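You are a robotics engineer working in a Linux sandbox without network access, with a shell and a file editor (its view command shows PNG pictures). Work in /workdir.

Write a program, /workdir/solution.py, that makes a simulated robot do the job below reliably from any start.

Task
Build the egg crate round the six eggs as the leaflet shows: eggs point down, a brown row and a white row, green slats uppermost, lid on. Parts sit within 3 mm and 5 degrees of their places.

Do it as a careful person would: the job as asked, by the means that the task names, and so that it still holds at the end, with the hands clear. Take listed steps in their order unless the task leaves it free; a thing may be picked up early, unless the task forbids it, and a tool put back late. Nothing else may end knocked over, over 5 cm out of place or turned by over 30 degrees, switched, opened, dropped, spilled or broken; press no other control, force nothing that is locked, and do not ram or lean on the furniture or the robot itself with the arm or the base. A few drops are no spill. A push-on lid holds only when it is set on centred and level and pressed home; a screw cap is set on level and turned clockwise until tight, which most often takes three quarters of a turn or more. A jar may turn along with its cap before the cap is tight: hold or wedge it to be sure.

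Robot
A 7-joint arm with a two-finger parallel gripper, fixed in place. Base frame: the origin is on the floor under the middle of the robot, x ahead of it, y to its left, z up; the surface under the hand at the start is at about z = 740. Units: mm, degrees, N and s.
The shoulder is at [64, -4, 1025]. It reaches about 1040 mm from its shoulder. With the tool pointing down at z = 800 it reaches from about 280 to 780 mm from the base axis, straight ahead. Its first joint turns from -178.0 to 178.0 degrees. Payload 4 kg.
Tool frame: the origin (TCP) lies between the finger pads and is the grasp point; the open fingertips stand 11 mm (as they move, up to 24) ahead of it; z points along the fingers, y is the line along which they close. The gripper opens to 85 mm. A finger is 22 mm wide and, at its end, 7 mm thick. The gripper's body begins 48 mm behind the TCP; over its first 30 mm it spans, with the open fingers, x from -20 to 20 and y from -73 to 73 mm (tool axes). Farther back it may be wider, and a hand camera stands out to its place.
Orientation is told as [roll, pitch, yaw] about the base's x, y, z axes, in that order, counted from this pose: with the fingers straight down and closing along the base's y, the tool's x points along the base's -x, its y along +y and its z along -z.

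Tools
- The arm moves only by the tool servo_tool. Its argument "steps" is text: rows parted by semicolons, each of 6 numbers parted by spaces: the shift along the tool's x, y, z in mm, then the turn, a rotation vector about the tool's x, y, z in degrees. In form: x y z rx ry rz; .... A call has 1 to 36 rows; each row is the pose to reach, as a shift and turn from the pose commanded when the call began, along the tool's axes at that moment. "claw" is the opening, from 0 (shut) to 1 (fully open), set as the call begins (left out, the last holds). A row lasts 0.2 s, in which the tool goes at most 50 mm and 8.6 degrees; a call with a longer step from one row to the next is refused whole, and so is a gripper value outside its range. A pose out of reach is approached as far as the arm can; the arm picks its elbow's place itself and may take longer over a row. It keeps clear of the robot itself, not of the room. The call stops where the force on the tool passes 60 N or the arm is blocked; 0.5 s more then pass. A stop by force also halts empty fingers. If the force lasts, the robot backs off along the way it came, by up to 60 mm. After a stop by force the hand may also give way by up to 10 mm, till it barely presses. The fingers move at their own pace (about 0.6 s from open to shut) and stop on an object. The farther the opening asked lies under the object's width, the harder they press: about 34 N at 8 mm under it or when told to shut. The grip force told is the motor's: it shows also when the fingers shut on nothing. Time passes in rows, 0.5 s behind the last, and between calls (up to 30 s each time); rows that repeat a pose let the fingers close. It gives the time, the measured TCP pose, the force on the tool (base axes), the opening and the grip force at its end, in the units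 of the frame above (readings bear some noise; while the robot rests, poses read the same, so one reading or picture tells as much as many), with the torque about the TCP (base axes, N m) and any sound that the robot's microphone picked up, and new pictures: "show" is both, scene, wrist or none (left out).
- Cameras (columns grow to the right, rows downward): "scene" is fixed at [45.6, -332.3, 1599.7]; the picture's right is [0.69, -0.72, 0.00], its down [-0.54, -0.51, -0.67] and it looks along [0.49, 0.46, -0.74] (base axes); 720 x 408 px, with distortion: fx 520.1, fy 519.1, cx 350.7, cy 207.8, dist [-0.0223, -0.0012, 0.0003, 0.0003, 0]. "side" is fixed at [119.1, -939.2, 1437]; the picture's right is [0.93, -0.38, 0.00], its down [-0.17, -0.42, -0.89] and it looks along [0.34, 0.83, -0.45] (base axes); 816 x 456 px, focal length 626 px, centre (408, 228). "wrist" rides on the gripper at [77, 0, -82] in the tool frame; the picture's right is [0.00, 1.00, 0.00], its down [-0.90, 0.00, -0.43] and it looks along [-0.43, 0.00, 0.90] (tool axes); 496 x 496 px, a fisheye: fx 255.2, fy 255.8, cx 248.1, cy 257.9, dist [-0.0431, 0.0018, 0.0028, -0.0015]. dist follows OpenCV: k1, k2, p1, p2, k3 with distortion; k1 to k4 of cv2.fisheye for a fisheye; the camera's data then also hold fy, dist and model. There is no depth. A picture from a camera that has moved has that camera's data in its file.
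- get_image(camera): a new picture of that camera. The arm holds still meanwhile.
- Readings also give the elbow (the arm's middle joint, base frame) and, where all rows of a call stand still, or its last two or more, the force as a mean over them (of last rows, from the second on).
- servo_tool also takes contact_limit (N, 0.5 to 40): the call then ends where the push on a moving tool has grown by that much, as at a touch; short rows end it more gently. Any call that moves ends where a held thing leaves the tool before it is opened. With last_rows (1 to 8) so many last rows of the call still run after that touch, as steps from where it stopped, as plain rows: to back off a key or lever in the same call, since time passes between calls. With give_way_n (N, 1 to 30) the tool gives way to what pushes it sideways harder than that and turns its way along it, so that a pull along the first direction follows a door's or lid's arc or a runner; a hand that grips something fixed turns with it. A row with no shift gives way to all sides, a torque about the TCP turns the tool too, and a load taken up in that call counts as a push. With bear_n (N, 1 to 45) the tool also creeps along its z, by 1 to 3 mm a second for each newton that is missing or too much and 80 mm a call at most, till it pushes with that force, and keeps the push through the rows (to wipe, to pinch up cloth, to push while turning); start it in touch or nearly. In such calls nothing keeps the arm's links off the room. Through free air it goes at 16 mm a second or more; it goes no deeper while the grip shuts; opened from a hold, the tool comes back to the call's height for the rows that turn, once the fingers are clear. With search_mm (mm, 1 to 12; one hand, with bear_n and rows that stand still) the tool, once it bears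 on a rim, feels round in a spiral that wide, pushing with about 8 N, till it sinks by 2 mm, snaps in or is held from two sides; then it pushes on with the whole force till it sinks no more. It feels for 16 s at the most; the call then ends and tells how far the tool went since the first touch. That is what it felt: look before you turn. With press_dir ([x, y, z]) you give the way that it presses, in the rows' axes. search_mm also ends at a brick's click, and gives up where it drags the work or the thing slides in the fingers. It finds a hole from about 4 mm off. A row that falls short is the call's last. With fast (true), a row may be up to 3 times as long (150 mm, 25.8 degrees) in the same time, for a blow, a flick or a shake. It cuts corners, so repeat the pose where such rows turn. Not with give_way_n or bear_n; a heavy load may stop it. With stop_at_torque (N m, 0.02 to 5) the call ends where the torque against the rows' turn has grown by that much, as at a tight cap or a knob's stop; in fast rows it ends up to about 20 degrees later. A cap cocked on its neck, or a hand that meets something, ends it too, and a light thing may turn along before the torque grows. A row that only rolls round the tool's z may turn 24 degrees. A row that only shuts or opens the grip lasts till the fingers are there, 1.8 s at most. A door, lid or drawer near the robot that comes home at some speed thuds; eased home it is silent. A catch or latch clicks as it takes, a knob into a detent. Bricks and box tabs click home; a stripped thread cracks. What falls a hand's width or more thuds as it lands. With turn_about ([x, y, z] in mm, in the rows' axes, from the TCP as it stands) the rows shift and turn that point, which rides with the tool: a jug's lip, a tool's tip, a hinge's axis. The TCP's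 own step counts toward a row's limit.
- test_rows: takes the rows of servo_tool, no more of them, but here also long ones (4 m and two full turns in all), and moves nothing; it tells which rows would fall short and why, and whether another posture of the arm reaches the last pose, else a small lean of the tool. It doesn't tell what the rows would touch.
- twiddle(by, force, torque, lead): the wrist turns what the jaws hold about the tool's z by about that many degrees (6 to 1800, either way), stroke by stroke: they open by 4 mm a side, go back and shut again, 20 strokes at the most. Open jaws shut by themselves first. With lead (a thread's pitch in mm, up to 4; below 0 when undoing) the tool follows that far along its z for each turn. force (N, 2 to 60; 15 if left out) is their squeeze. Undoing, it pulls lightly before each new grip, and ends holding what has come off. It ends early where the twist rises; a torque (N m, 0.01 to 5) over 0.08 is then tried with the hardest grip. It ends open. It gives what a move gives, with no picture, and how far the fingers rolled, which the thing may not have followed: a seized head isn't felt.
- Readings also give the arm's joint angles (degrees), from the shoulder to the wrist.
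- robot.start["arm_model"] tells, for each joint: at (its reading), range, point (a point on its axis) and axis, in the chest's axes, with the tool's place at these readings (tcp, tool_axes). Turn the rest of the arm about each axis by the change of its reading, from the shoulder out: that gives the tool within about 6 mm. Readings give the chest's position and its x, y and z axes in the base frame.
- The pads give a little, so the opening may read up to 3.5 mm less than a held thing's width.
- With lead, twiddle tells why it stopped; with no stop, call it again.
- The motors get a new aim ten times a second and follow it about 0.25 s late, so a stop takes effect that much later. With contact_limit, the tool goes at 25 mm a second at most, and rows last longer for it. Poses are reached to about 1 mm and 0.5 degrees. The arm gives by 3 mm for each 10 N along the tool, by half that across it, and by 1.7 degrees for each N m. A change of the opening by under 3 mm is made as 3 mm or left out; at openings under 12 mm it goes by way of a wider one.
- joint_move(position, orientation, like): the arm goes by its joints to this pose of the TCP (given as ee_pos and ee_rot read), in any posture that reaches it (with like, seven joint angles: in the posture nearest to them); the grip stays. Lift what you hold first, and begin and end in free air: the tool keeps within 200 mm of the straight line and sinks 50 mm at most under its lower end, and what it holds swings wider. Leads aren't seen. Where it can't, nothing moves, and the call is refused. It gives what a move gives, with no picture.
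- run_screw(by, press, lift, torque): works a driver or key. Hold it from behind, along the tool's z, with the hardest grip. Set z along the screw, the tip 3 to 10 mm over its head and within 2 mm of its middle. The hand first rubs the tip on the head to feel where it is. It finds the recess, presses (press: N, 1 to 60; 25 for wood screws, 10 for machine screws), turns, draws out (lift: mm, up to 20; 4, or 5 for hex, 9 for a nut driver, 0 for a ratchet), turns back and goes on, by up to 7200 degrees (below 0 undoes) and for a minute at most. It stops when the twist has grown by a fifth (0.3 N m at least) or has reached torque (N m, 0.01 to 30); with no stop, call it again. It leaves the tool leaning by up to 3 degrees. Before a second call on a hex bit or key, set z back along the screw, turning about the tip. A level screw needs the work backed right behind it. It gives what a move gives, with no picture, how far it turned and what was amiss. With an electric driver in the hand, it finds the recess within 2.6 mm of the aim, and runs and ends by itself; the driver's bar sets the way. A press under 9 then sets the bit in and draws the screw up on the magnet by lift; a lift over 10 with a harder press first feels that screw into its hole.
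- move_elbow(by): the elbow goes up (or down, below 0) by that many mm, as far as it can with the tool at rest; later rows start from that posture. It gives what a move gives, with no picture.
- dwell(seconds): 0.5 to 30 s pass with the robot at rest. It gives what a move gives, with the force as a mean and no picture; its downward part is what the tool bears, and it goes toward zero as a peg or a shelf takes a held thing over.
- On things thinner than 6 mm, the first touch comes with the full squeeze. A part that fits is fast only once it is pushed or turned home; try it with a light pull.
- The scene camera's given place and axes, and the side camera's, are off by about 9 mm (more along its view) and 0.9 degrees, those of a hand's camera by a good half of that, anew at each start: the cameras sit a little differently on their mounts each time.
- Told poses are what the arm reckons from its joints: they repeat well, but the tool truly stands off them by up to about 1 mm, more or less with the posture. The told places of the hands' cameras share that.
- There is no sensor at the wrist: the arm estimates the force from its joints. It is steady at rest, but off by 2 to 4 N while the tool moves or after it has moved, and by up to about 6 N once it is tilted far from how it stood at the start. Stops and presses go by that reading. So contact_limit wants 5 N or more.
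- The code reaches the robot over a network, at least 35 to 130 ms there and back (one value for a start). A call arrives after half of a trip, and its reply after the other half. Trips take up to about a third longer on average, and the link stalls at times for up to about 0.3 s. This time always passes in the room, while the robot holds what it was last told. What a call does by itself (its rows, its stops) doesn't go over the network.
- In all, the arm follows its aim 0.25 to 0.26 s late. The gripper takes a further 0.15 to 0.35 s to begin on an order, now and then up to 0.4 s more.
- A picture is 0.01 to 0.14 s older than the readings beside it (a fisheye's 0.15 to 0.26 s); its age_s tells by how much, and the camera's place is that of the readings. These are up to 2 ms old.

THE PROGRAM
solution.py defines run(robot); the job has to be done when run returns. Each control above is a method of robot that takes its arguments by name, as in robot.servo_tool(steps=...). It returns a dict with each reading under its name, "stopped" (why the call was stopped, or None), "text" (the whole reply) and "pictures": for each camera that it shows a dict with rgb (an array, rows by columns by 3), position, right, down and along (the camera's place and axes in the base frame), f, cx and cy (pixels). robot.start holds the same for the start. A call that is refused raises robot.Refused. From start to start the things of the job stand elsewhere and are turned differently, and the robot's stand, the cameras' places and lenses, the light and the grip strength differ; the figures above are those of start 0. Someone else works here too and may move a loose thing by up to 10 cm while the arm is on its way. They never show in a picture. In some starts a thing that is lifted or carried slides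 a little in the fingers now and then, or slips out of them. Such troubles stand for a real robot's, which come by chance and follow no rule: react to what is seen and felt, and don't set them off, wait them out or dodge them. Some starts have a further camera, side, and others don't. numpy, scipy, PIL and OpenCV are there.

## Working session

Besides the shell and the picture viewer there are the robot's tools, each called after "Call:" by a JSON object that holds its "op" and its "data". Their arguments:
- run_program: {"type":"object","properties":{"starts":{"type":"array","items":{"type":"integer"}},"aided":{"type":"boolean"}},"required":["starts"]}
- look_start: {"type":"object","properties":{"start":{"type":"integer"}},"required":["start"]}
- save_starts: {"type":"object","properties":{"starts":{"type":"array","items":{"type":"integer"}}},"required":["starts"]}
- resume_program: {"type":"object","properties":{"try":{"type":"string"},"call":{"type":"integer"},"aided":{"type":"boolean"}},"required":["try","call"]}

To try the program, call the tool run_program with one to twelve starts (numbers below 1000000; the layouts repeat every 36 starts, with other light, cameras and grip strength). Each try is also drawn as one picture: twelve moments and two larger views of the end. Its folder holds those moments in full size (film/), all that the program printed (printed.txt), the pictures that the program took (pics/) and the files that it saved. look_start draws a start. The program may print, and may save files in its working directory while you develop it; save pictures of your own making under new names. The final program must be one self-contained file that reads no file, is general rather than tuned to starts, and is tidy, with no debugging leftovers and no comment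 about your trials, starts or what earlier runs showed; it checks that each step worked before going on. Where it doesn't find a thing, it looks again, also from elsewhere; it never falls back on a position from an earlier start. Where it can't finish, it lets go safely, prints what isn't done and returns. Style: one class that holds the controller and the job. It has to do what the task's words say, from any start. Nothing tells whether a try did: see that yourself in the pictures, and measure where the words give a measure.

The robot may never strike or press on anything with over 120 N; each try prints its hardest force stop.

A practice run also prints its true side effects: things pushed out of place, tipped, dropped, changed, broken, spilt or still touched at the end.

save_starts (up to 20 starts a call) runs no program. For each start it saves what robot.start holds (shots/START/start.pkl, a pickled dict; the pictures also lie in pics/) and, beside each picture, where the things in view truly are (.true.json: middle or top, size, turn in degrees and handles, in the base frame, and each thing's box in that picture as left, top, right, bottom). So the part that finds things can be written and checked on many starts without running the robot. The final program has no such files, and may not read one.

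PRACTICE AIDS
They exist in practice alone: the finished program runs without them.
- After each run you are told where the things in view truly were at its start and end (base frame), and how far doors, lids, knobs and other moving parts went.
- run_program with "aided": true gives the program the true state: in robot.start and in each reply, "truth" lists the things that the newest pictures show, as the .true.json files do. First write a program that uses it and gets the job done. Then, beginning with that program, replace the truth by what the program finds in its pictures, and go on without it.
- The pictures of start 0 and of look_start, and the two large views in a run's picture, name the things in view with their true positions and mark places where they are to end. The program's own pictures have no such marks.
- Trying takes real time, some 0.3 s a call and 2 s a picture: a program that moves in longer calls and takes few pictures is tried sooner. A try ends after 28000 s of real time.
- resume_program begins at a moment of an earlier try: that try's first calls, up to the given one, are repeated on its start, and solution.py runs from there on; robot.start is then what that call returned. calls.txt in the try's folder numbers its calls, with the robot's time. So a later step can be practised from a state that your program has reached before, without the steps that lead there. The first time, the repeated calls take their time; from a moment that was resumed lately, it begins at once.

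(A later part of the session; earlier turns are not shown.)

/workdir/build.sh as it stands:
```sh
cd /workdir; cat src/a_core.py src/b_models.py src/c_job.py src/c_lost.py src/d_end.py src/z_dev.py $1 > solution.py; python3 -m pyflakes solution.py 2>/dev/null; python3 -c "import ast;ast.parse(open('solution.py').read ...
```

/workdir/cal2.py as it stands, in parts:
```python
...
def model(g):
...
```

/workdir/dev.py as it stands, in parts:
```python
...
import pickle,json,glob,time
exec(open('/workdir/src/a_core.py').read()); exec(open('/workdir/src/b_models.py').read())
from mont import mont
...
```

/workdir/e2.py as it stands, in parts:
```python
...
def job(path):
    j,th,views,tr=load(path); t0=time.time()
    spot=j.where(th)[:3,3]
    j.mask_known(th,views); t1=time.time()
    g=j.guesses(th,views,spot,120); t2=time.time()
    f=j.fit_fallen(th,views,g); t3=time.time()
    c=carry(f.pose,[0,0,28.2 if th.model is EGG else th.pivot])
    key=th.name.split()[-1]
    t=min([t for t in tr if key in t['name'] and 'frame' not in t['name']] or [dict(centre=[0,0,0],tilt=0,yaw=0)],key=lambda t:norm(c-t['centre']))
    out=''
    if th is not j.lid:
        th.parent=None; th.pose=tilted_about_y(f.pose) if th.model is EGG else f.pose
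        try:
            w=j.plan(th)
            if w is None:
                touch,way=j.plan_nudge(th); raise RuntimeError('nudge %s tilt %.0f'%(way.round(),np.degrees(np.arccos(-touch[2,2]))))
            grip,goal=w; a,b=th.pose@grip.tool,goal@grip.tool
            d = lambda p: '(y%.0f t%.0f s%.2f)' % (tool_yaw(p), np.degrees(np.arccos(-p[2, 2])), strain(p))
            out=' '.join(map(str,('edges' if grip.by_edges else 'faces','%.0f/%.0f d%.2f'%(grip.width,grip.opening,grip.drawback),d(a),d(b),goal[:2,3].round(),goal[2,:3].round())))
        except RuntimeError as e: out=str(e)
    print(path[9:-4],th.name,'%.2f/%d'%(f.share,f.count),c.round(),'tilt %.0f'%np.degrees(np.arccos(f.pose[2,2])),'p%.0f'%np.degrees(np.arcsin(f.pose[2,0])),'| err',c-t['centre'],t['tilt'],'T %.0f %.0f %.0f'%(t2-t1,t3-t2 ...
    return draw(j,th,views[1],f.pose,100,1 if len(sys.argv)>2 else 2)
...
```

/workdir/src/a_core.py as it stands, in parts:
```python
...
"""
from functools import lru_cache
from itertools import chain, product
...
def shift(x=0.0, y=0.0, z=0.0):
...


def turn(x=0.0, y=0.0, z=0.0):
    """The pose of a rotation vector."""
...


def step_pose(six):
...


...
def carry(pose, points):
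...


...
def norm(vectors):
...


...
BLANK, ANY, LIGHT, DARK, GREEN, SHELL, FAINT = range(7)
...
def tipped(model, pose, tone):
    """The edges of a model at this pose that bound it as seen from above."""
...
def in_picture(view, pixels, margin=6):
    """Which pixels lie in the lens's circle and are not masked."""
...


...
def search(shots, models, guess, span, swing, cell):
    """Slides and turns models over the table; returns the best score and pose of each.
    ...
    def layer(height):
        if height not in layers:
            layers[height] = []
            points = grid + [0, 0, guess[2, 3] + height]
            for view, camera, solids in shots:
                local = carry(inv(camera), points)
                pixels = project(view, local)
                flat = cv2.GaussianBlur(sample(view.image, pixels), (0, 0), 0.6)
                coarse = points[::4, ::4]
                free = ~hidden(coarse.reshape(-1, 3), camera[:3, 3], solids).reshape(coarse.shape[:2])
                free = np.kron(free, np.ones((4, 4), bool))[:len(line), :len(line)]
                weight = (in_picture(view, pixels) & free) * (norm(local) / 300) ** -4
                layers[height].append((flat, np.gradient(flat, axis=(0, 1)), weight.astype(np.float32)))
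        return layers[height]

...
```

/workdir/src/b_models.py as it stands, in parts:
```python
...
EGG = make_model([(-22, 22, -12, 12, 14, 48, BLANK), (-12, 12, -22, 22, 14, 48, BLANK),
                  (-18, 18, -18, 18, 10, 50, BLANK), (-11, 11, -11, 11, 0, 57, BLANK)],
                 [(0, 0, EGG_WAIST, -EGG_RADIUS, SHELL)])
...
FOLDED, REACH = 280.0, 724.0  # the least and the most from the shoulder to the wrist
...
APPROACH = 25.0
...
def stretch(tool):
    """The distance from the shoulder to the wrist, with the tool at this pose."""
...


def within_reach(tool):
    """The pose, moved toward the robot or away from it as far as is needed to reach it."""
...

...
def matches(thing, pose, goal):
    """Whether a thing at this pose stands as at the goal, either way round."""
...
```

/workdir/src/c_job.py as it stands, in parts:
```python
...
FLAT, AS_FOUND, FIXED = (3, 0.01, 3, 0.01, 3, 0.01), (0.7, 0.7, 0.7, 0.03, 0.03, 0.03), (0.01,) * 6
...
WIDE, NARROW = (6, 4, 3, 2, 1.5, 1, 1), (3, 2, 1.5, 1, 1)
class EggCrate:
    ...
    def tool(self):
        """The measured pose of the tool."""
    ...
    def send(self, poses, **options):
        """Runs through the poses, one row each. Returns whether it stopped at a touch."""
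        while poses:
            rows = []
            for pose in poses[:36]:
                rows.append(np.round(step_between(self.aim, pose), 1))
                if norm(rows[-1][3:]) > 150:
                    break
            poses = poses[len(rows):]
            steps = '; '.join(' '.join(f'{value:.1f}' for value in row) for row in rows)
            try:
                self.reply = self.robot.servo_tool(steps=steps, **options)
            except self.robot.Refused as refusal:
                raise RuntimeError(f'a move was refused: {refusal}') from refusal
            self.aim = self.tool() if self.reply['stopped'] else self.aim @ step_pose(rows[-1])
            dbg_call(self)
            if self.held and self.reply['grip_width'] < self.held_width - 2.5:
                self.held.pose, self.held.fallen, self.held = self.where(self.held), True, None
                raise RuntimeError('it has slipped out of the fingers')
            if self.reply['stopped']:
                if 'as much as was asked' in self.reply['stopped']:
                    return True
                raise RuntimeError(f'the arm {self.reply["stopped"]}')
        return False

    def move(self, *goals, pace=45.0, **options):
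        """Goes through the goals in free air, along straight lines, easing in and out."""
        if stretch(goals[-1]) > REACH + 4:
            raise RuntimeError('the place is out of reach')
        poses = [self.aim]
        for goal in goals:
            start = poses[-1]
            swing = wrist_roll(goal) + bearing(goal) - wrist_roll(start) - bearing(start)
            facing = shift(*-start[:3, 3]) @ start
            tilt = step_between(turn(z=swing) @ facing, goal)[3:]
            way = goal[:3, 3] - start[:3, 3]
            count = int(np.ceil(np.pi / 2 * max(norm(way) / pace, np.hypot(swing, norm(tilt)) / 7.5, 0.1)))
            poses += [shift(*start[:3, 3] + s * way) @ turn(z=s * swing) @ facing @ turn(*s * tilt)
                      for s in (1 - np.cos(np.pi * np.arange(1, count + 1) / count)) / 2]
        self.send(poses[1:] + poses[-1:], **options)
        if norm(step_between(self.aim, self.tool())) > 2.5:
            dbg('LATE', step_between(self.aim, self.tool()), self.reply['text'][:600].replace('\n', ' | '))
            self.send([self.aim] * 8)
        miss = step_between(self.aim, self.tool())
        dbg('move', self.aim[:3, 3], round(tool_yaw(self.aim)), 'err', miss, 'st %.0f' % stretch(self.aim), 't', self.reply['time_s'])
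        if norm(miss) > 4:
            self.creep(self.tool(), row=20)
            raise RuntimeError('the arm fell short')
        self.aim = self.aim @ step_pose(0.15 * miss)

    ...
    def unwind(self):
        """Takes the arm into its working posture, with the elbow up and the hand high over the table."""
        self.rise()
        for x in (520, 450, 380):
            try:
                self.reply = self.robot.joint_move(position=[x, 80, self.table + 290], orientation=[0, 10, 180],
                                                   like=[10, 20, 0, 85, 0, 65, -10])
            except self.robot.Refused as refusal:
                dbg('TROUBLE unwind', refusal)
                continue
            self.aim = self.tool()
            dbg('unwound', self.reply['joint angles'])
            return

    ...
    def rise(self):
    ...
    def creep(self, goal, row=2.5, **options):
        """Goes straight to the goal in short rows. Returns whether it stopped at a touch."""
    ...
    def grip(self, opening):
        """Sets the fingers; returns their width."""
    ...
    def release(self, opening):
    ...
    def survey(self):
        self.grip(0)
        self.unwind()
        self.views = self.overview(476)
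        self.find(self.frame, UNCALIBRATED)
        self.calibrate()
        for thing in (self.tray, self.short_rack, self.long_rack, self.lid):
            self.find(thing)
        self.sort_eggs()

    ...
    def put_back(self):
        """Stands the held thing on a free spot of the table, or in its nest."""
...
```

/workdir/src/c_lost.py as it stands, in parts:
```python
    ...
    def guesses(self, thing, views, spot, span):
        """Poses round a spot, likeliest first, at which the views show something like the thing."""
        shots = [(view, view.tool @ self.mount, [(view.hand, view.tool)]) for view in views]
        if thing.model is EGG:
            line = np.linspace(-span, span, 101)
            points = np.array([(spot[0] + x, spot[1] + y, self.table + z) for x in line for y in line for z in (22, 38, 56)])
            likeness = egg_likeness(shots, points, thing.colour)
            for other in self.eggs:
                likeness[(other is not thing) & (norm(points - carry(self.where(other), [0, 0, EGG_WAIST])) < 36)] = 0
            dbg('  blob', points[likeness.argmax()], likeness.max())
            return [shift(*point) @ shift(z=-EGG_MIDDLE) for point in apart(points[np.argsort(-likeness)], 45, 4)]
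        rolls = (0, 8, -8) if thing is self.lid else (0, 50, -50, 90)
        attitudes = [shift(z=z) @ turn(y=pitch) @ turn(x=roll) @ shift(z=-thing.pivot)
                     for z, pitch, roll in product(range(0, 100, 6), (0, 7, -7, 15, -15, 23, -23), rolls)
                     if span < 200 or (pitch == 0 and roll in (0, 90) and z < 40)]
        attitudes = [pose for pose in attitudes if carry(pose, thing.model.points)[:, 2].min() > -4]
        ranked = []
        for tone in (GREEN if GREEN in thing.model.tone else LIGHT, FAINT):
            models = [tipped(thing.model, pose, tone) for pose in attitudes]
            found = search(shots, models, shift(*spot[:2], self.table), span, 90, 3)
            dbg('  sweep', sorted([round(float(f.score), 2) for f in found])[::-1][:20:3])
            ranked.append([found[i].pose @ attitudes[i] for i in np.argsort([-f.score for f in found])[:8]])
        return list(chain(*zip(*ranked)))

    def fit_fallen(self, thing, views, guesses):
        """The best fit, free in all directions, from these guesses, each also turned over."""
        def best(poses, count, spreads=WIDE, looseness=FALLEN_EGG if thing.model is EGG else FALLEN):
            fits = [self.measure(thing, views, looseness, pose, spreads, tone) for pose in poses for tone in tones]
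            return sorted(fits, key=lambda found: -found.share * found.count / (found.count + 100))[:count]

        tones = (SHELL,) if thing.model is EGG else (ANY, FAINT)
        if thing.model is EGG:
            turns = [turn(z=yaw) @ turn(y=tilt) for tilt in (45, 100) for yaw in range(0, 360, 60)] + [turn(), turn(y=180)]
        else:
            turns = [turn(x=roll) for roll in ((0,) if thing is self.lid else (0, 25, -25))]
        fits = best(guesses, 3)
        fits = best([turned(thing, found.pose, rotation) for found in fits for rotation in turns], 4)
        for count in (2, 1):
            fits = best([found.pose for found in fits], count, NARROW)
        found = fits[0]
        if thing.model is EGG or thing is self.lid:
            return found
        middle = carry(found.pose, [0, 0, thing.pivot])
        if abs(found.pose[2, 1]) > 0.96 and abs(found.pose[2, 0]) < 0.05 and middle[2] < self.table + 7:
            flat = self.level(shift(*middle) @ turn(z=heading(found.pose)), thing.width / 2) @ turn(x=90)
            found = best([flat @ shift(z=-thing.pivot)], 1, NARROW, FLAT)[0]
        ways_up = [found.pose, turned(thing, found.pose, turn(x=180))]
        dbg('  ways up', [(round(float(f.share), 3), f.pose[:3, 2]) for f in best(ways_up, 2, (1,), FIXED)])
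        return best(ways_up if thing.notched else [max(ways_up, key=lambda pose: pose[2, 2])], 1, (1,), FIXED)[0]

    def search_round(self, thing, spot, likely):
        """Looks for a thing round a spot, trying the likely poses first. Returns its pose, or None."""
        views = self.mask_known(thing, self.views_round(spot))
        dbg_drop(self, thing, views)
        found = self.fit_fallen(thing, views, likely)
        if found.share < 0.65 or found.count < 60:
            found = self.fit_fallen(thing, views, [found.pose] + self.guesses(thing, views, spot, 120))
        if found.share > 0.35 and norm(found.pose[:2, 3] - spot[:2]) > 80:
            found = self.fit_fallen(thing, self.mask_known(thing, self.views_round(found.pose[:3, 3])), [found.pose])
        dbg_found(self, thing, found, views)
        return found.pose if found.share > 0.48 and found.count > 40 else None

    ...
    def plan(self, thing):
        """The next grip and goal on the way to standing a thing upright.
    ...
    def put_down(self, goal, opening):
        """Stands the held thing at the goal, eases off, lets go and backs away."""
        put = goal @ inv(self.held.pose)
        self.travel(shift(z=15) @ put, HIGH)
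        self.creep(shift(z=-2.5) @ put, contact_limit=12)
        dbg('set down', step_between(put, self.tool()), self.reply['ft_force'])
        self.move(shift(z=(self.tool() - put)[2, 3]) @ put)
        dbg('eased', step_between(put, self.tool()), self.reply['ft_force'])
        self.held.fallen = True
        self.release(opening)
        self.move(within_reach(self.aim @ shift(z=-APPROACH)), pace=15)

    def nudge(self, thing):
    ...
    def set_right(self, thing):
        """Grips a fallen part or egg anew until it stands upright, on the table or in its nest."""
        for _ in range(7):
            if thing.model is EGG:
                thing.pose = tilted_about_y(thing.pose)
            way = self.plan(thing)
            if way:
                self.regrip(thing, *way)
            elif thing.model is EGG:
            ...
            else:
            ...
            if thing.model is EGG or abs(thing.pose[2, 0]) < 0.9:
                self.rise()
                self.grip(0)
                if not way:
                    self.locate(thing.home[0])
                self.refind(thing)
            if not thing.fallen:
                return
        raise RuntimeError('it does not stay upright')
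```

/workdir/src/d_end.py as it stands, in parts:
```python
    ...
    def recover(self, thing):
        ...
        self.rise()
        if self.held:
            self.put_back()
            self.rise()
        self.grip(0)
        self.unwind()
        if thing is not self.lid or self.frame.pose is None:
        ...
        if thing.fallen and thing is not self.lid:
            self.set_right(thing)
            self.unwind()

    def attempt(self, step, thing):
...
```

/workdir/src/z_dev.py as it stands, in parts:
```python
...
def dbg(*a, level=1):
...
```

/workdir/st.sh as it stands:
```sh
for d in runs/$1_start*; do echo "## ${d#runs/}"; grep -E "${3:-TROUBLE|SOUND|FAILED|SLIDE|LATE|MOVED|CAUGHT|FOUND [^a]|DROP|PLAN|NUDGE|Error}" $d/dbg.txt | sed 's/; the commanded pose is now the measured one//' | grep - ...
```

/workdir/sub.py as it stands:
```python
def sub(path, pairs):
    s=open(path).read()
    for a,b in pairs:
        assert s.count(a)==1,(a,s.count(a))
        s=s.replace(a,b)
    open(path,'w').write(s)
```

```bash
cd /workdir && python3 - <<'E'
from sub import sub
sub('src/a_core.py',[('''                weight = (in_picture(view, pixels) & free) * (norm(local) / 300) ** -4
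''','''                clear = cv2.erode((in_picture(view, pixels) & free).astype(np.uint8), None)
                weight = clear * (norm(local) / 300) ** -4
''')])
sub('src/c_job.py',[('''            self.aim = self.tool() if self.reply['stopped'] else self.aim @ step_pose(rows[-1])
''','''            short = 'out of reach' in self.reply['text']
            self.aim = self.tool() if self.reply['stopped'] or short else self.aim @ step_pose(rows[-1])
'''),
('''                raise RuntimeError(f'the arm {self.reply["stopped"]}')
''','''                raise RuntimeError(f'the arm {self.reply["stopped"]}')
            if short:
                dbg('LATE short', self.reply['text'][:700].replace('\\n', ' | '))
                raise RuntimeError('the arm fell short')
'''),
('''        self.send(poses[1:] + poses[-1:], **options)
''','''        poses = [within_reach(pose) if stretch(pose) < FOLDED else pose for pose in poses]
        self.send(poses[1:] + poses[-1:], **options)
'''),
('''        if norm(miss) > 4:
            self.creep(self.tool(), row=20)
            raise RuntimeError('the arm fell short')
''','''        if norm(miss) > 4:
            raise RuntimeError('the arm is held back')
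'''),
('''        """Takes the arm into its working posture, with the elbow up and the hand high over the table."""
        self.rise()
''','''        """Takes the arm into its working posture, with the elbow up and the hand high over the table."""
        with suppress(RuntimeError):
            self.rise()
'''),
])
sub('src/a_core.py',[('from functools','from contextlib import suppress\nfrom functools')])
s=open('src/c_lost.py').read()
a=s.index('        rolls = (0, 8, -8) if'); b=s.index('    def fit_fallen')
s=s[:a]+'''        signed, near = GREEN if GREEN in thing.model.tone else LIGHT, span < 200
        sweeps = [(signed, (0,), 2), (signed, (50, -50, 90), 3), (FAINT, (0, 90), 3)]
        ranked = []
        for tone, rolls, cell in [(FAINT, (0, 8, -8), 3)] if thing is self.lid else sweeps if near else sweeps[1:]:
            attitudes = [shift(z=z) @ turn(y=pitch) @ turn(x=roll) @ shift(z=-thing.pivot) for z, pitch, roll
                         in product(range(2, 100 if near else 40, 6), (0, 7, -7, 15, -15, 23, -23) if near else (0,), rolls)]
            attitudes = [pose for pose in attitudes if carry(pose, thing.model.points)[:, 2].min() > -4]
            models = [tipped(thing.model, pose, tone) for pose in attitudes]
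            found = search(shots, models, shift(*spot[:2], self.table), span, 90, cell)
            dbg('  sweep', sorted([round(float(f.score), 2) for f in found])[::-1][:20:3])
            ranked.append([found[i].pose @ attitudes[i] for i in np.argsort([-f.score for f in found])[:6]])
        return list(chain(*zip(*ranked)))

'''+s[b:]
open('src/c_lost.py','w').write(s)
sub('src/c_lost.py',[('''            turns = [turn(x=roll) for roll in ((0,) if thing is self.lid else (0, 25, -25))]
''','''            turns = [shift(z=edge) @ turn(x=roll) @ shift(z=-edge)
                     for edge, roll in [(0, 0), *product((-14, 0, 14), (25, -25) if thing is not self.lid else ())]]
'''),
('''        found = self.fit_fallen(thing, views, likely)
        if found.share < 0.65 or found.count < 60:
            found = self.fit_fallen(thing, views, [found.pose] + self.guesses(thing, views, spot, 120))
''','''        found = self.fit_fallen(thing, views, likely + self.guesses(thing, views, spot, 110))
'''),
('''Looks for a thing round a spot, trying the likely poses first.''','''Looks for a thing round a spot and at some likely poses.'''),
('''        self.creep(shift(z=-2.5) @ put, contact_limit=12)
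''','''        self.creep(shift(z=-3 if self.held.model is EGG else -9) @ put, row=1.5, contact_limit=10)
'''),
('''        self.release(opening)
        self.move(within_reach(self.aim @ shift(z=-APPROACH)), pace=15)
''','''        self.release(self.held_width + 3.5)
        self.send([self.aim] * 4)
        self.grip(opening)
        self.move(within_reach(self.aim @ shift(z=-APPROACH)), pace=15)
'''),
('''Stands the held thing at the goal, eases off, lets go and backs away."""''','''Stands the held thing at the goal, eases off, lets it come to rest between the fingers and backs away."""'''),
('''                self.rise()
                self.grip(0)
                if not way:
''','''                self.unwind()
                self.grip(0)
                if not way:
'''),
('''            way = self.plan(thing)
''','''            way = self.plan(thing)
            self.unwind()
'''),
])
sub('src/d_end.py',[('''        self.rise()
        if self.held:
            self.put_back()
            self.rise()
        self.grip(0)
        self.unwind()
''','''        if self.held:
            self.put_back()
        self.unwind()
        self.grip(0)
'''),('''            self.set_right(thing)
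            self.unwind()
''','''            self.set_right(thing)
''')])
sub('e2.py',[('spot,120','spot,110')])
E
time python3 e2.py '015*/drop[01345]*' '017*52/drop*' '022*/drop*' 2>&1 | cut -c1-230
```

```text
start11/drop1 cross divider 0.92/456 [741.  45. 756.] tilt 64 p-0 | err [ 0.6 -0.4 -0.2] 61 T 18 10 12 nudge [24. -0.  0.] tilt 0
start11/drop0 long plain slat 0.63/795 [550. 493. 759.] tilt 88 p6 | err [1.3 0.  0.7] 94 T 24 15 4 edges 22/40 d0.28 (y-107 t6 s0.56) (y180 t0 s0.52) [360. 395.] [0. 1. 0.]
start11/drop3 short plain slat 0.83/629 [569.  53. 763.] tilt 75 p2 | err [ 0.9 -0.7  0. ] 90 T 18 12 4 nudge [14.  0.  0.] tilt 0
start11/drop4 long green slat 0.84/796 [700. 472. 758.] tilt 62 p-0 | err [0.5 0.3 0.4] 122 T 26 15 9 nudge [-24.  -2.   0.] tilt 45
start11/drop5 long divider 0.79/901 [701. 471. 762.] tilt 118 p-0 | err [ 1.7  0.2 -1. ] 122 T 28 16 4 nudge [14.  1.  0.] tilt 30
start15/drop0 long plain slat 0.90/792 [487. 468. 755.] tilt 2 p-0 | err [ 0.8 -0.1  0.4] 0 T 27 15 1 faces 6/24 d0.08 (y-86 t15 s0.39) (y-90 t15 s0.48) [360. 540.] [0. 0. 1.]
start15/drop1 cross divider 0.81/500 [744.  61. 773.] tilt 2 p2 | err [ 0.9 -0.4 -0.9] 0 T 20 11 1 faces 4/22 d0.08 (y-87 t13 s0.81) (y-60 t15 s0.70) [360. 300.] [0. 0. 1.]
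start15/drop3 short plain slat 0.71/631 [500.  45. 742.] tilt 90 p-0 | err [ 1.7 -0.1 -0.6] 90 T 18 11 5 nudge [-14.  -2.   0.] tilt 0
start9/drop0 long plain slat 0.64/466 [539. 481. 767.] tilt 22 p4 | err [-9.1 -1.2  4.1] 6 T 27 10 1 faces 6/24 d0.38 (y-93 t40 s0.67) (y-60 t30 s0.65) [360. 540.] [0. 0. 1.]
start9/drop1 cross divider 0.81/557 [707.  54. 771.] tilt 9 p8 | err [-0.1 -0.6  1.9] 7 T 20 13 1 faces 4/22 d0.08 (y94 t7 s0.64) (y-120 t15 s0.58) [360. 140.] [0. 0. 1.]
start9/drop3 short plain slat 0.80/652 [566.  52. 762.] tilt 81 p-1 | err [ 1.2  0.4 -0.7] 90 T 19 12 4 edges 22/31 d0.38 (y-94 t18 s0.49) (y180 t15 s0.46) [360. 155.] [0. 1. 0.]
start52/drop1 long divider 0.72/938 [374. 300. 741.] tilt 90 p0 | err [ 0.6 -0.6 -0.5] 90 T 26 16 2 edges 28/46 d0.38 (y-90 t45 s0.63) (y180 t45 s0.83) [400. 474.] [1. 0. 0.]
start37/drop1 long divider 0.78/1002 [349. 533. 741.] tilt 90 p-0 | err [ 0.4  0.4 -0.9] 90 T 25 16 2 edges 28/46 d0.38 (y121 t45 s0.70) (y180 t45 s0.77) [360. 554.] [1. 0. 0.]
start39/drop1 long divider 0.79/821 [653. 473. 768.] tilt 3 p-0 | err [ 1.1 -1.  -6.4] 0 T 24 14 1 faces 4/22 d0.08 (y91 t30 s0.83) (y90 t30 s0.51) [ 360. -100.] [0. 0. 1.]
start39/drop2 long divider 0.76/1003 [288. -39. 742.] tilt 90 p0 | err [-0.1 -0.4 -0.4] 90 T 25 13 1 edges 28/46 d0.38 (y142 t45 s0.53) (y150 t45 s0.93) [353. 288.] [1. 0. 0.]
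real	5m13.072s
user	9m56.750s
sys	0m1.603s
```

```bash
cd /workdir && python3 - <<'E'
from sub import sub
sub('src/c_lost.py',[('''        found = self.fit_fallen(thing, views, likely + self.guesses(thing, views, spot, 110))
''','''        found = self.fit_fallen(thing, views, likely)
        if found.share < 0.65 or not any(matches(thing, found.pose, pose) for pose in likely):
            found = self.fit_fallen(thing, views, [found.pose] + self.guesses(thing, views, spot, 110))
'''),
('''        for count in (2, 1):
            fits = best([found.pose for found in fits], count, NARROW)
        found = fits[0]
        if thing.model is EGG or thing is self.lid:
            return found
''','''        for count in (2, 1):
            fits = best([found.pose for found in fits], count, NARROW)
        found = fits[0]
        if thing.model is EGG or thing is self.lid:
            return found
        slid = best([found.pose @ shift(x) for x in range(-42, 43, 3)], 2, (1.5,), FIXED)
        found = best([other.pose for other in slid + [found]], 1, NARROW)[0]
''')])
E
python3 e2.py '015*9/drop0*' '022*39/drop1*' 2>&1 | cut -c1-230; sh build.sh x9.py
```

```text
start9/drop0 long plain slat 0.78/561 [542. 512. 769.] tilt 22 p4 | err [-0.4 -0.2  0.4] 23 T 26 11 1 faces 6/24 d0.38 (y-93 t40 s0.69) (y-60 t30 s0.67) [360. 540.] [0. 0. 1.]
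start39/drop1 long divider 0.79/820 [653. 473. 768.] tilt 3 p-0 | err [ 1.1 -1.  -6.4] 0 T 26 17 1 faces 4/22 d0.08 (y91 t30 s0.83) (y90 t30 s0.51) [ 360. -100.] [0. 0. 1.]
```

Call:
{"op": "run_program", "data": {"starts": [37,39], "aided": true}}

```text
start 37: the program ran to its end; ended at 2223 s after 1025 calls; force stops 0; side effects: none; picture: runs/026_start37/film.png
truly, at the start (base frame, mm): egg crate frame middle [610.0, 238.0, 786.0], turned -96.0 degrees; long slat middle [575.0, 456.0, 763.0], turned -83.0 degrees; short slat middle [505.0, 52.0, 763.0], turned -98.0 degrees; long slat middle [618.0, 461.0, 763.0], turned -83.0 degrees; short slat middle [549.0, 46.0, 763.0], turned -98.0 degrees; long slat middle [662.0, 466.0, 763.0], turned -83.0 degrees; short slat middle [592.0, 40.0, 763.0], turned -98.0 degrees; long slat middle [706.0, 472.0, 763.0], turned -83.0 degrees; short slat middle [636.0, 35.0, 763.0], turned -98.0 degrees; long divider middle [749.0, 477.0, 762.0], turned -83.0 degrees; cross divider middle [679.0, 29.0, 762.0], turned -98.0 degrees; cross divider middle [723.0, 23.0, 762.0], turned -98.0 degrees; brown egg middle [611.0, -119.0, 776.0], turned -85.0 degrees; brown egg middle [687.0, -113.0, 776.0], turned -85.0 degrees; brown egg middle [762.0, -107.0, 776.0], turned -85.0 degrees; white egg middle [617.0, -195.0, 776.0], turned -85.0 degrees
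truly, at the end (base frame, mm): egg crate frame middle [610.0, 242.0, 786.0], turned -97.0 degrees; long slat middle [669.0, 235.0, 773.0], turned -97.0 degrees; short slat middle [620.0, 329.0, 773.0], turned 173.0 degrees; long slat middle [550.0, 248.0, 773.0], turned -96.0 degrees; short slat middle [599.0, 155.0, 773.0], turned 174.0 degrees; long slat middle [670.0, 235.0, 803.0], turned -97.0 degrees; short slat middle [360.0, 300.0, 794.0], turned -61.0 degrees; long slat middle [550.0, 249.0, 803.0], turned -97.0 degrees; short slat middle [636.0, 33.0, 763.0], turned -98.0 degrees; long divider middle [610.0, 242.0, 760.0], turned -97.0 degrees; cross divider middle [613.0, 270.0, 760.0], turned 173.0 degrees; cross divider middle [607.0, 214.0, 760.0], turned 174.0 degrees; brown egg middle [576.0, 189.0, 775.0], turned 98.0 degrees; brown egg middle [588.0, 302.0, 775.0], turned 44.0 degrees; brown egg middle [582.0, 245.0, 775.0], turned -52.0 degrees; white egg middle [644.0, 294.0, 775.0], turned -22.0 degrees
The long divider: dropped.
The cross divider: dropped.
The brown egg: dropped.
The white egg: dropped.
The long plain slat: dropped.
The short plain slat: dropped.
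The short green slat: dropped.
The short green slat: the arm fell short.
The short green slat: the arm fell short.
The short green slat: the arm fell short.
The short green slat: the arm fell short.
The short green slat: the arm fell short.
The short green slat: the arm fell short.
The short green slat: the arm fell short.

start 39: the program ran to its end; ended at 2001 s after 891 calls; force stops 0; side effects: none; picture: runs/026_start39/film.png
truly, at the start (base frame, mm): egg crate frame middle [655.0, 249.0, 786.0], turned -115.0 degrees; long slat middle [478.0, 475.0, 763.0], turned -89.0 degrees; short slat middle [508.0, 43.0, 763.0], turned -92.0 degrees; long slat middle [522.0, 476.0, 763.0], turned -89.0 degrees; short slat middle [552.0, 41.0, 763.0], turned -92.0 degrees; long slat middle [566.0, 477.0, 763.0], turned -89.0 degrees; short slat middle [596.0, 39.0, 763.0], turned -92.0 degrees; long slat middle [610.0, 478.0, 763.0], turned -89.0 degrees; short slat middle [640.0, 38.0, 763.0], turned -92.0 degrees; long divider middle [654.0, 479.0, 762.0], turned -89.0 degrees; cross divider middle [684.0, 36.0, 762.0], turned -92.0 degrees; cross divider middle [728.0, 34.0, 762.0], turned -92.0 degrees; brown egg middle [642.0, -107.0, 776.0], turned -81.0 degrees; brown egg middle [717.0, -95.0, 776.0], turned -81.0 degrees; brown egg middle [792.0, -83.0, 776.0], turned -81.0 degrees; white egg middle [654.0, -182.0, 776.0], turned -81.0 degrees
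truly, at the end (base frame, mm): egg crate frame middle [658.0, 252.0, 786.0], turned -115.0 degrees; long slat middle [713.0, 227.0, 773.0], turned -115.0 degrees; short slat middle [695.0, 332.0, 773.0], turned 155.0 degrees; long slat middle [604.0, 277.0, 773.0], turned -115.0 degrees; short slat middle [360.0, 299.0, 794.0], turned -120.0 degrees; long slat middle [566.0, 477.0, 763.0], turned -89.0 degrees; short slat middle [596.0, 39.0, 763.0], turned -93.0 degrees; long slat middle [610.0, 478.0, 763.0], turned -89.0 degrees; short slat middle [640.0, 37.0, 763.0], turned -93.0 degrees; long divider middle [659.0, 252.0, 760.0], turned 65.0 degrees; cross divider middle [670.0, 277.0, 760.0], turned 155.0 degrees; cross divider middle [647.0, 226.0, 760.0], turned 155.0 degrees; brown egg middle [656.0, 315.0, 775.0], turned 50.0 degrees; brown egg middle [633.0, 264.0, 775.0], turned -10.0 degrees; brown egg middle [609.0, 212.0, 776.0], turned 126.0 degrees; white egg middle [707.0, 291.0, 775.0], turned -40.0 degrees
The long divider: dropped.
The long divider: it is not where it stood.
The long divider: it is not where it stood.
The long divider: it is not where it stood.
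The long divider: it is not where it stood.
The long divider: it is not where it stood.
The brown egg: dropped.
The white egg: dropped.
The white egg: the arm fell short.
The white egg: the arm fell short.
The white egg: the arm fell short.
The short plain slat: dropped.
The short plain slat: the arm fell short.
The short plain slat: the arm fell short.
The short plain slat: the arm fell short.
The short plain slat: the arm fell short.
The short plain slat: the arm fell short.
The short plain slat: the arm fell short.
The short plain slat: the arm fell short.
```

```bash
cd /workdir; sh st.sh 026 175 | awk '!s[substr($0,1,60)]++'
```

```text
## 026_start37
DROP long divider u 0.10 [371. 525. 849.] 130.5
SOUND heard: thud t 132.0
FOUND long divider drop1 0.70/942 [371. 525. 755.] tilt 2 pitch 0 | err [-0.1 -0.3  0.9] tilt 1 t 151.1
DROP cross divider u 0.14 [675.  57. 848.] 222.4
FOUND cross divider drop2 0.85/646 [682.  28. 761.] tilt 88 pitch 0 | err [ 0.1 -0.6 -0.6] tilt 90 t 243.2
PLAN edges w 28/46 (yaw -116 tilt 15 cam 0.3 strain 0.51) -> (yaw -60 tilt 15 cam 0.3 strain 0.50) [348. 533. 748.] up [0. 1. 0.] t 277.7
FOUND cross divider drop3 0.65/695 [360. 541. 741.] tilt 90 pitch -0 | err [-0.9 -0.3 -0.5] tilt 90 t 325.2
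PLAN edges w 28/46 (yaw -59 tilt 45 cam 0.7 strain 0.82) -> (yaw -90 tilt 45 cam -0.7 strain 0.66) [346. 300. 794.] up [-1.  0.  0.] t 361.2
PLAN faces w 4/22 (yaw 180 tilt 45 cam -0.7 strain 0.65) -> (yaw -60 tilt 45 cam 0.7 strain 0.82) [360. 540. 739.] up [0. 0. 1.] t 399.7
LATE [-0.73 -2.27  1.19  0.25 -0.02 -0.  ] time_s: 419.9 | ee_pos: [356.2, 542.1, 784.6] | ee_rot: [-0.3, 44.7, -60.0] | ft_force: [1.8, -0.6, 1.8] | torque: [0.07, 0.03, 0.21
FOUND cross divider drop4 0.77/616 [359. 541. 754.] tilt 2 pitch 0 | err [ 0.4 -0.4 -0.3] tilt 0 t 450.5
DROP brown egg u 0.48 [594.  25. 841.] 594.0
FOUND brown egg drop5 0.26/101 [590.  27. 877.] tilt 136 pitch 44 | err [-21.4   3.3 102.1] tilt 20 t 615.2
FOUND brown egg drop6 0.39/180 [813. 336. 784.] tilt 26 pitch -12 | err [224.8  39.7   7.9] tilt 1 t 639.8
FOUND brown egg drop7 0.33/123 [584. 561. 807.] tilt 26 pitch -17 | err [ -4.4 265.4  30.5] tilt 1 t 651.8
FOUND brown egg drop8 0.24/144 [603. 508. 787.] tilt 82 pitch -77 | err [ 15.1 212.4  10.5] tilt 1 t 664.9
FOUND brown egg drop9 0.86/100 [611.  24. 778.] tilt 35 pitch -35 | err [ 0.1 -0.3  2.6] tilt 20 t 698.8
PLAN faces w 43/59 (yaw 174 tilt 10 cam 0.2 strain 0.56) -> (yaw 95 tilt 25 cam -0.4 strain 0.51) [ 611. -118.  748.] up [0. 0. 1.] t 705.5
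FOUND brown egg drop10 0.96/159 [ 610. -121.  776.] tilt 27 pitch -23 | err [-0.5 -0.7 -0.2] tilt 30 t 746.4
PLAN faces w 43/59 (yaw 93 tilt 20 cam -0.3 strain 0.46) -> (yaw -175 tilt 7 cam 0.1 strain 0.39) [ 611. -118.  748.] up [0. 0. 1.] t 757.8
FOUND brown egg drop11 0.91/147 [ 610. -117.  776.] tilt 5 pitch 1 | err [-0.4 -0.1  1.2] tilt 4 t 802.3
DROP white egg u 0.53 [665. -26. 842.] 937.5
FOUND white egg drop12 0.88/161 [665. -28. 790.] tilt 6 pitch -6 | err [  89.4 -213.    14.6] tilt 0 t 957.3
PLAN faces w 43/59 (yaw -176 tilt 10 cam 0.2 strain 0.38) -> (yaw -161 tilt 16 cam 0.3 strain 0.39) [ 691. -188.  748.] up [0. 0. 1.] t 968.9
FOUND white egg drop13 0.95/145 [ 690. -189.  777.] tilt 10 pitch 10 | err [ 114.5 -373.8    1.8] tilt 0 t 1008.2
DROP long plain slat u 0.59 [629. 324. 852.] 1305.1
FOUND long plain slat drop14 0.87/601 [628. 348. 776.] tilt 33 pitch -9 | err [-0.3 -0.3 -0.3] tilt 36 t 1328.4
PLAN faces w 6/24 (yaw -99 tilt 33 cam -0.2 strain 0.48) -> (yaw -120 tilt 0 cam 0.0 strain 0.38) [360. 380. 739.] up [0. 0. 1.] t 1363.1
FOUND long plain slat drop15 0.82/889 [360. 380. 754.] tilt 1 pitch -0 | err [ 0.   0.1 -0.5] tilt 0 t 1404.7
DROP short plain slat u 0.00 [505.  54. 852.] 1505.3
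SOUND heard: thud t 1506.5
FOUND short plain slat drop16 0.94/523 [504.  54. 763.] tilt 0 pitch 0 | err [-0.3 -0.   0.2] tilt 0 t 1526.8
DROP short green slat u 0.28 [597. 107. 852.] 1710.4
FOUND short green slat drop17 0.82/539 [604.  95. 763.] tilt 89 pitch -1 | err [-0.4 -0.1  0. ] tilt 90 t 1730.0
PLAN edges w 22/40 (yaw -124 tilt 1 cam -0.0 strain 0.33) -> (yaw -150 tilt 0 cam 0.0 strain 0.29) [352. 473. 748.] up [0. 1. 0.] t 1764.7
FOUND short green slat drop18 0.81/681 [361. 461. 742.] tilt 90 pitch -0 | err [-0.2 -0.1 -0.5] tilt 90 t 1808.6
PLAN edges w 22/40 (yaw -150 tilt 30 cam 0.5 strain 0.95) -> (yaw -60 tilt 60 cam -0.9 strain 0.91) [347. 292. 794.] up [-1.  0.  0.] t 1844.7
PLAN faces w 6/24 (yaw -150 tilt 45 cam -0.7 strain 0.88) -> (yaw -60 tilt 45 cam 0.7 strain 0.82) [360. 540. 739.] up [0. 0. 1.] t 1882.4
LATE short time_s: 1885.4 | ee_pos: [401.0, 298.6, 963.9] | ee_rot: [0.1, -40.5, -152.4] | ft_force: [1.2, -2.1, -1.4] | torque: [0.15, 0.1, -0.3] | grip_width: 24.1 | grasp_f
TROUBLE short green slat the arm fell short 1885.4 [401.0, 298.6, 963.9]
FOUND short green slat drop19 0.67/460 [359. 299. 796.] tilt 90 pitch -90 | err [-1.  -0.6  1.7] tilt 90 t 1903.0
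PLAN faces w 6/24 (yaw -154 tilt 45 cam -0.7 strain 0.85) -> (yaw -60 tilt 45 cam 0.7 strain 0.82) [360. 540. 739.] up [0. 0. 1.] t 1938.0
LATE short time_s: 1941.0 | ee_pos: [398.9, 302.7, 963.8] | ee_rot: [-0.3, -41.2, -155.2] | ft_force: [1.7, 0.0, -0.3] | torque: [0.03, 0.26, 0.11] | grip_width: 24.1 | grasp_
TROUBLE short green slat the arm fell short 1941.0 [398.9, 302.7, 963.8]
FOUND short green slat drop20 0.61/459 [359. 300. 796.] tilt 90 pitch -90 | err [-1.1 -0.1  1.7] tilt 90 t 1958.8
PLAN faces w 6/24 (yaw -155 tilt 45 cam -0.7 strain 0.85) -> (yaw -60 tilt 45 cam 0.7 strain 0.82) [360. 540. 739.] up [0. 0. 1.] t 1993.8
LATE short time_s: 1996.8 | ee_pos: [398.7, 302.8, 964.7] | ee_rot: [-0.3, -41.9, -155.9] | ft_force: [1.0, -0.6, -1.4] | torque: [-0.17, 0.26, -0.08] | grip_width: 24.1 | gra
TROUBLE short green slat the arm fell short 1996.8 [398.7, 302.8, 964.7]
FOUND short green slat drop21 0.59/463 [358. 298. 796.] tilt 90 pitch -90 | err [-1.7 -1.7  1.7] tilt 90 t 2014.7
LATE short time_s: 2053.0 | ee_pos: [391.8, 308.9, 961.2] | ee_rot: [-0.4, -42.5, -155.7] | ft_force: [1.1, -0.8, -1.6] | torque: [-0.05, 0.31, 0.01] | grip_width: 24.1 | gras
TROUBLE short green slat the arm fell short 2053.0 [391.8, 308.9, 961.2]
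FOUND short green slat drop22 0.70/514 [359. 299. 794.] tilt 90 pitch -90 | err [-1.1 -0.7  0.4] tilt 90 t 2070.5
PLAN faces w 6/24 (yaw -154 tilt 45 cam -0.7 strain 0.84) -> (yaw -60 tilt 45 cam 0.7 strain 0.82) [360. 540. 739.] up [0. 0. 1.] t 2106.2
LATE short time_s: 2109.2 | ee_pos: [398.0, 303.8, 964.1] | ee_rot: [-0.1, -41.3, -155.0] | ft_force: [0.4, -1.7, -1.6] | torque: [-0.05, 0.17, -0.08] | grip_width: 24.1 | gra
TROUBLE short green slat the arm fell short 2109.2 [398.0, 303.8, 964.1]
FOUND short green slat drop23 0.63/460 [359. 300. 796.] tilt 90 pitch -90 | err [-1.1 -0.4  1.6] tilt 90 t 2127.0
PLAN faces w 6/24 (yaw -155 tilt 45 cam -0.7 strain 0.84) -> (yaw -60 tilt 45 cam 0.7 strain 0.82) [360. 540. 739.] up [0. 0. 1.] t 2162.0
LATE short time_s: 2165.0 | ee_pos: [399.0, 301.9, 963.8] | ee_rot: [-0.4, -41.9, -155.8] | ft_force: [0.2, -0.2, -0.7] | torque: [-0.09, 0.12, -0.02] | grip_width: 24.1 | gra
TROUBLE short green slat the arm fell short 2165.0 [399.0, 301.9, 963.8]
FOUND short green slat drop24 0.63/456 [359. 300. 796.] tilt 90 pitch -90 | err [-1.1 -0.4  2. ] tilt 90 t 2182.8
LATE short time_s: 2220.8 | ee_pos: [398.4, 304.3, 961.8] | ee_rot: [0.2, -41.7, -156.8] | ft_force: [0.3, -0.9, -0.9] | torque: [0.11, 0.16, 0.03] | grip_width: 24.1 | grasp_
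TROUBLE short green slat the arm fell short 2220.8 [398.4, 304.3, 961.8]
FAILED the short green slat could not be set in
LATE short time_s: 2223.3 | ee_pos: [400.1, 303.4, 967.6] | ee_rot: [-0.3, -41.2, -156.6] | ft_force: [0.8, 0.0, -2.0] | torque: [-0.12, 0.33, 0.04] | grip_width: 50.0 | grasp
FAILED Traceback (most recent call last):
    raise RuntimeError(f'the {thing.name} could not be set in')
RuntimeError: the short green slat could not be set in
    dbg('FAILED',e); self.held=None; thing.parent=thing.pose=None; self.grip(50); self.withdraw()
    raise RuntimeError('the arm fell short')
RuntimeError: the arm fell short
## 026_start39
DROP long divider u 0.05 [647. 475. 849.] 101.3
SOUND heard: thud t 102.7
FOUND long divider drop1 0.79/786 [649. 476. 768.] tilt 2 pitch 0 | err [ 0.9 -0.5 -6.3] tilt 0 t 122.1
PLAN faces w 4/22 (yaw 92 tilt 30 cam -0.5 strain 0.83) -> (yaw -120 tilt 30 cam -0.5 strain 0.58) [ 360. -100.  740.] up [0. 0. 1.] t 156.9
LATE [-2.52 -2.17  1.14  0.16  0.06  0.34] time_s: 201.9 | ee_pos: [169.0, -166.0, 907.0] | ee_rot: [-0.2, 0.1, 161.2] | ft_force: [0.7, 0.1, 0.7] | torque: [-0.01, 0.02, 0.05
LATE [-1.96 -1.36  0.72  0.1  -0.16  0.39] time_s: 206.1 | ee_pos: [285.7, -76.9, 900.7] | ee_rot: [-0.1, 4.8, 161.1] | ft_force: [-0.8, -1.2, -0.1] | torque: [0.26, -0.07, 0.
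FOUND long divider drop2 0.79/930 [ 360. -100.  756.] tilt 2 pitch -1 | err [-1.1  0.3  2.1] tilt 1 t 210.2
PLAN faces w 4/22 (yaw -120 tilt 46 cam -0.7 strain 0.55) -> (yaw -120 tilt 45 cam -0.7 strain 0.53) [ 360. -100.  740.] up [0. 0. 1.] t 244.8
FOUND long divider drop3 0.80/932 [ 359. -100.  755.] tilt 2 pitch -1 | err [ 0.  -0.1  1.1] tilt 0 t 282.6
TROUBLE long divider it is not where it stood 298.5 [355.9, -105.8, 804.6]
FOUND long divider drop4 0.81/931 [ 359. -100.  755.] tilt 2 pitch 1 | err [-0.2 -0.4  1.2] tilt 0 t 325.1
TROUBLE long divider it is not where it stood 340.1 [355.2, -106.3, 803.4]
FOUND long divider drop5 0.81/931 [ 359. -100.  755.] tilt 2 pitch 1 | err [-0.1 -0.1  0.5] tilt 0 t 366.9
TROUBLE long divider it is not where it stood 382.5 [356.2, -105.2, 794.8]
FOUND long divider drop6 0.81/928 [ 359. -100.  754.] tilt 2 pitch 0 | err [-0.2 -0.2  0.5] tilt 0 t 409.1
TROUBLE long divider it is not where it stood 425.5 [356.0, -105.8, 794.9]
FOUND long divider drop7 0.80/928 [ 359. -100.  755.] tilt 2 pitch 0 | err [-0. -0.  1.] tilt 0 t 452.3
TROUBLE long divider it is not where it stood 471.0 [356.2, -105.5, 794.1]
FOUND long divider drop8 0.80/929 [ 359. -100.  756.] tilt 2 pitch 0 | err [-0.3 -0.   1.5] tilt 0 t 498.4
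DROP brown egg u 0.65 [666. 104. 843.] 662.1
FOUND brown egg drop9 0.89/162 [598. 146. 765.] tilt 134 pitch -40 | err [-0.8 -0.9  0.3] tilt 132 t 681.9
PLAN faces w 45/61 (yaw -114 tilt 20 cam 0.3 strain 0.55) -> (yaw 92 tilt 28 cam -0.3 strain 0.49) [ 707. -121.  776.] up [-1.  0.  0.] t 693.8
FOUND brown egg drop10 0.88/163 [718. -95. 775.] tilt 85 pitch -31 | err [-0.8  0.6 -0. ] tilt 86 t 740.5
PLAN faces w 44/60 (yaw -93 tilt 40 cam -0.6 strain 0.81) -> (yaw 130 tilt 47 cam 0.7 strain 0.66) [717. -95. 748.] up [0. 0. 1.] t 750.9
FOUND brown egg drop11 0.94/152 [716. -96. 776.] tilt 1 pitch 1 | err [-0.6 -0.6  0.2] tilt 2 t 802.0
DROP white egg u 0.87 [688. 170. 842.] 924.1
FOUND white egg drop12 0.95/151 [717. 160. 763.] tilt 101 pitch -79 | err [110.  -51.4 -13. ] tilt 1 t 945.2
PLAN faces w 47/63 (yaw -116 tilt 0 cam 0.0 strain 0.80) -> (yaw -141 tilt 11 cam 0.2 strain 0.84) [ 718. -195.  776.] up [-1.  0.  0.] t 957.8
FOUND white egg drop13 0.96/161 [ 728. -170.  776.] tilt 85 pitch -80 | err [ 122.3 -381.1   -0.3] tilt 1 t 1000.9
PLAN faces w 44/60 (yaw -97 tilt 30 cam -0.5 strain 0.86) -> (yaw 100 tilt 56 cam 0.8 strain 0.81) [ 728. -169.  748.] up [0. 0. 1.] t 1011.9
LATE short time_s: 1026.6 | ee_pos: [730.5, -160.0, 959.4] | ee_rot: [1.1, -25.2, -106.5] | ft_force: [0.0, 0.1, -0.5] | torque: [0.05, 0.04, -0.1] | grip_width: 42.8 | grasp_
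TROUBLE white egg the arm fell short 1026.6 [730.5, -160.0, 959.4]
LATE short time_s: 1028.8 | ee_pos: [727.9, -159.4, 958.2] | ee_rot: [1.9, -23.0, -110.6] | ft_force: [0.3, -0.6, 0.5] | torque: [0.23, 0.03, -0.06] | grip_width: 42.8 | grasp
TROUBLE white egg the arm fell short 1028.8 [727.9, -159.4, 958.2]
LATE short time_s: 1030.7 | ee_pos: [725.4, -159.0, 957.7] | ee_rot: [2.5, -20.7, -114.4] | ft_force: [0.7, 0.6, -0.7] | torque: [0.15, 0.11, -0.08] | grip_width: 42.8 | grasp
TROUBLE white egg the arm fell short 1030.7 [725.4, -159.0, 957.7]
DROP short plain slat u 0.46 [584. 100. 851.] 1470.2
SOUND heard: thud t 1471.6
FOUND short plain slat drop14 0.85/695 [518. 139. 743.] tilt 90 pitch -0 | err [-0.4 -0.6 -0.5] tilt 90 t 1525.9
PLAN edges w 22/40 (yaw -156 tilt 0 cam -0.0 strain 0.44) -> (yaw -150 tilt 0 cam -0.0 strain 0.57) [368. 287. 749.] up [ 0. -1.  0.] t 1539.9
FOUND short plain slat drop15 0.80/697 [361. 301. 743.] tilt 90 pitch -0 | err [ 0.6 -0.3 -0.5] tilt 90 t 1578.6
PLAN edges w 22/40 (yaw -150 tilt 30 cam -0.5 strain 0.38) -> (yaw -30 tilt 60 cam 0.9 strain 0.96) [352. 287. 794.] up [1. 0. 0.] t 1613.7
PLAN faces w 6/24 (yaw -120 tilt 45 cam -0.7 strain 0.93) -> (yaw 120 tilt 45 cam 0.7 strain 0.95) [360. 300. 740.] up [0. 0. 1.] t 1654.4
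LATE short time_s: 1658.4 | ee_pos: [390.7, 309.5, 965.4] | ee_rot: [-0.1, -40.3, -125.4] | ft_force: [0.4, -0.1, -0.1] | torque: [0.14, 0.01, -0.08] | grip_width: 24.0 | gras
TROUBLE short plain slat the arm fell short 1658.4 [390.7, 309.5, 965.4]
FOUND short plain slat drop16 0.58/480 [360. 299. 794.] tilt 90 pitch 90 | err [0.1 0.1 0.4] tilt 90 t 1675.7
PLAN faces w 6/24 (yaw -117 tilt 45 cam -0.7 strain 0.86) -> (yaw -120 tilt 45 cam -0.7 strain 0.53) [368. -87. 794.] up [1. 0. 0.] t 1710.6
LATE short time_s: 1714.9 | ee_pos: [385.4, 314.8, 964.3] | ee_rot: [-0.1, -41.0, -121.3] | ft_force: [0.0, 0.9, -0.5] | torque: [0.09, -0.04, 0.03] | grip_width: 24.0 | grasp
TROUBLE short plain slat the arm fell short 1714.9 [385.4, 314.8, 964.3]
FOUND short plain slat drop17 0.60/514 [360. 298. 794.] tilt 90 pitch 90 | err [-0.2 -0.5  0.1] tilt 90 t 1732.3
PLAN faces w 6/24 (yaw -116 tilt 45 cam -0.7 strain 0.89) -> (yaw 120 tilt 45 cam 0.7 strain 0.95) [360. 300. 740.] up [0. 0. 1.] t 1767.7
LATE short time_s: 1772.1 | ee_pos: [384.3, 316.2, 964.4] | ee_rot: [-0.3, -41.4, -119.5] | ft_force: [0.4, 1.0, -1.2] | torque: [0.03, 0.08, -0.01] | grip_width: 24.0 | grasp
TROUBLE short plain slat the arm fell short 1772.1 [384.3, 316.2, 964.4]
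FOUND short plain slat drop18 0.54/470 [358. 299. 798.] tilt 90 pitch 90 | err [-2.3 -0.1  4.3] tilt 90 t 1789.4
PLAN faces w 6/24 (yaw -131 tilt 45 cam -0.7 strain 0.94) -> (yaw 120 tilt 45 cam 0.7 strain 0.95) [360. 300. 740.] up [0. 0. 1.] t 1824.3
LATE short time_s: 1827.8 | ee_pos: [393.5, 305.5, 966.2] | ee_rot: [-0.3, -39.6, -135.4] | ft_force: [0.7, -0.2, -0.8] | torque: [0.18, 0.05, 0.03] | grip_width: 24.0 | grasp
TROUBLE short plain slat the arm fell short 1827.8 [393.5, 305.5, 966.2]
FOUND short plain slat drop19 0.51/472 [360. 298. 796.] tilt 90 pitch 90 | err [-0.4 -1.4  2.4] tilt 90 t 1845.3
LATE short time_s: 1884.8 | ee_pos: [387.3, 314.6, 965.5] | ee_rot: [0.0, -40.9, -121.0] | ft_force: [0.3, 1.5, -0.2] | torque: [0.08, -0.02, 0.14] | grip_width: 24.0 | grasp_
TROUBLE short plain slat the arm fell short 1884.8 [387.3, 314.6, 965.5]
FOUND short plain slat drop20 0.57/514 [360. 297. 795.] tilt 90 pitch 90 | err [-0.3 -1.6  0.7] tilt 90 t 1902.0
PLAN faces w 6/24 (yaw -116 tilt 45 cam -0.7 strain 0.86) -> (yaw -120 tilt 45 cam -0.7 strain 0.53) [368. -87. 794.] up [1. 0. 0.] t 1937.5
LATE short time_s: 1941.8 | ee_pos: [384.7, 313.6, 963.8] | ee_rot: [0.2, -41.8, -120.1] | ft_force: [-0.8, 1.4, 0.5] | torque: [0.08, -0.09, 0.15] | grip_width: 24.0 | grasp_
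TROUBLE short plain slat the arm fell short 1941.8 [384.7, 313.6, 963.8]
FOUND short plain slat drop21 0.63/514 [360. 298. 794.] tilt 90 pitch 90 | err [ 0.2 -0.8  0.3] tilt 90 t 1959.3
LATE short time_s: 1998.9 | ee_pos: [383.8, 316.4, 962.3] | ee_rot: [0.0, -41.8, -119.5] | ft_force: [-1.4, 2.0, -0.2] | torque: [0.01, -0.18, 0.3] | grip_width: 24.0 | grasp_
TROUBLE short plain slat the arm fell short 1998.9 [383.8, 316.4, 962.3]
FAILED the short plain slat could not be set in
LATE short time_s: 2001.3 | ee_pos: [384.9, 317.3, 968.3] | ee_rot: [0.5, -40.7, -119.8] | ft_force: [-0.8, 1.9, -0.4] | torque: [-0.08, -0.02, 0.23] | grip_width: 50.0 | gras
RuntimeError: the short plain slat could not be set in
```

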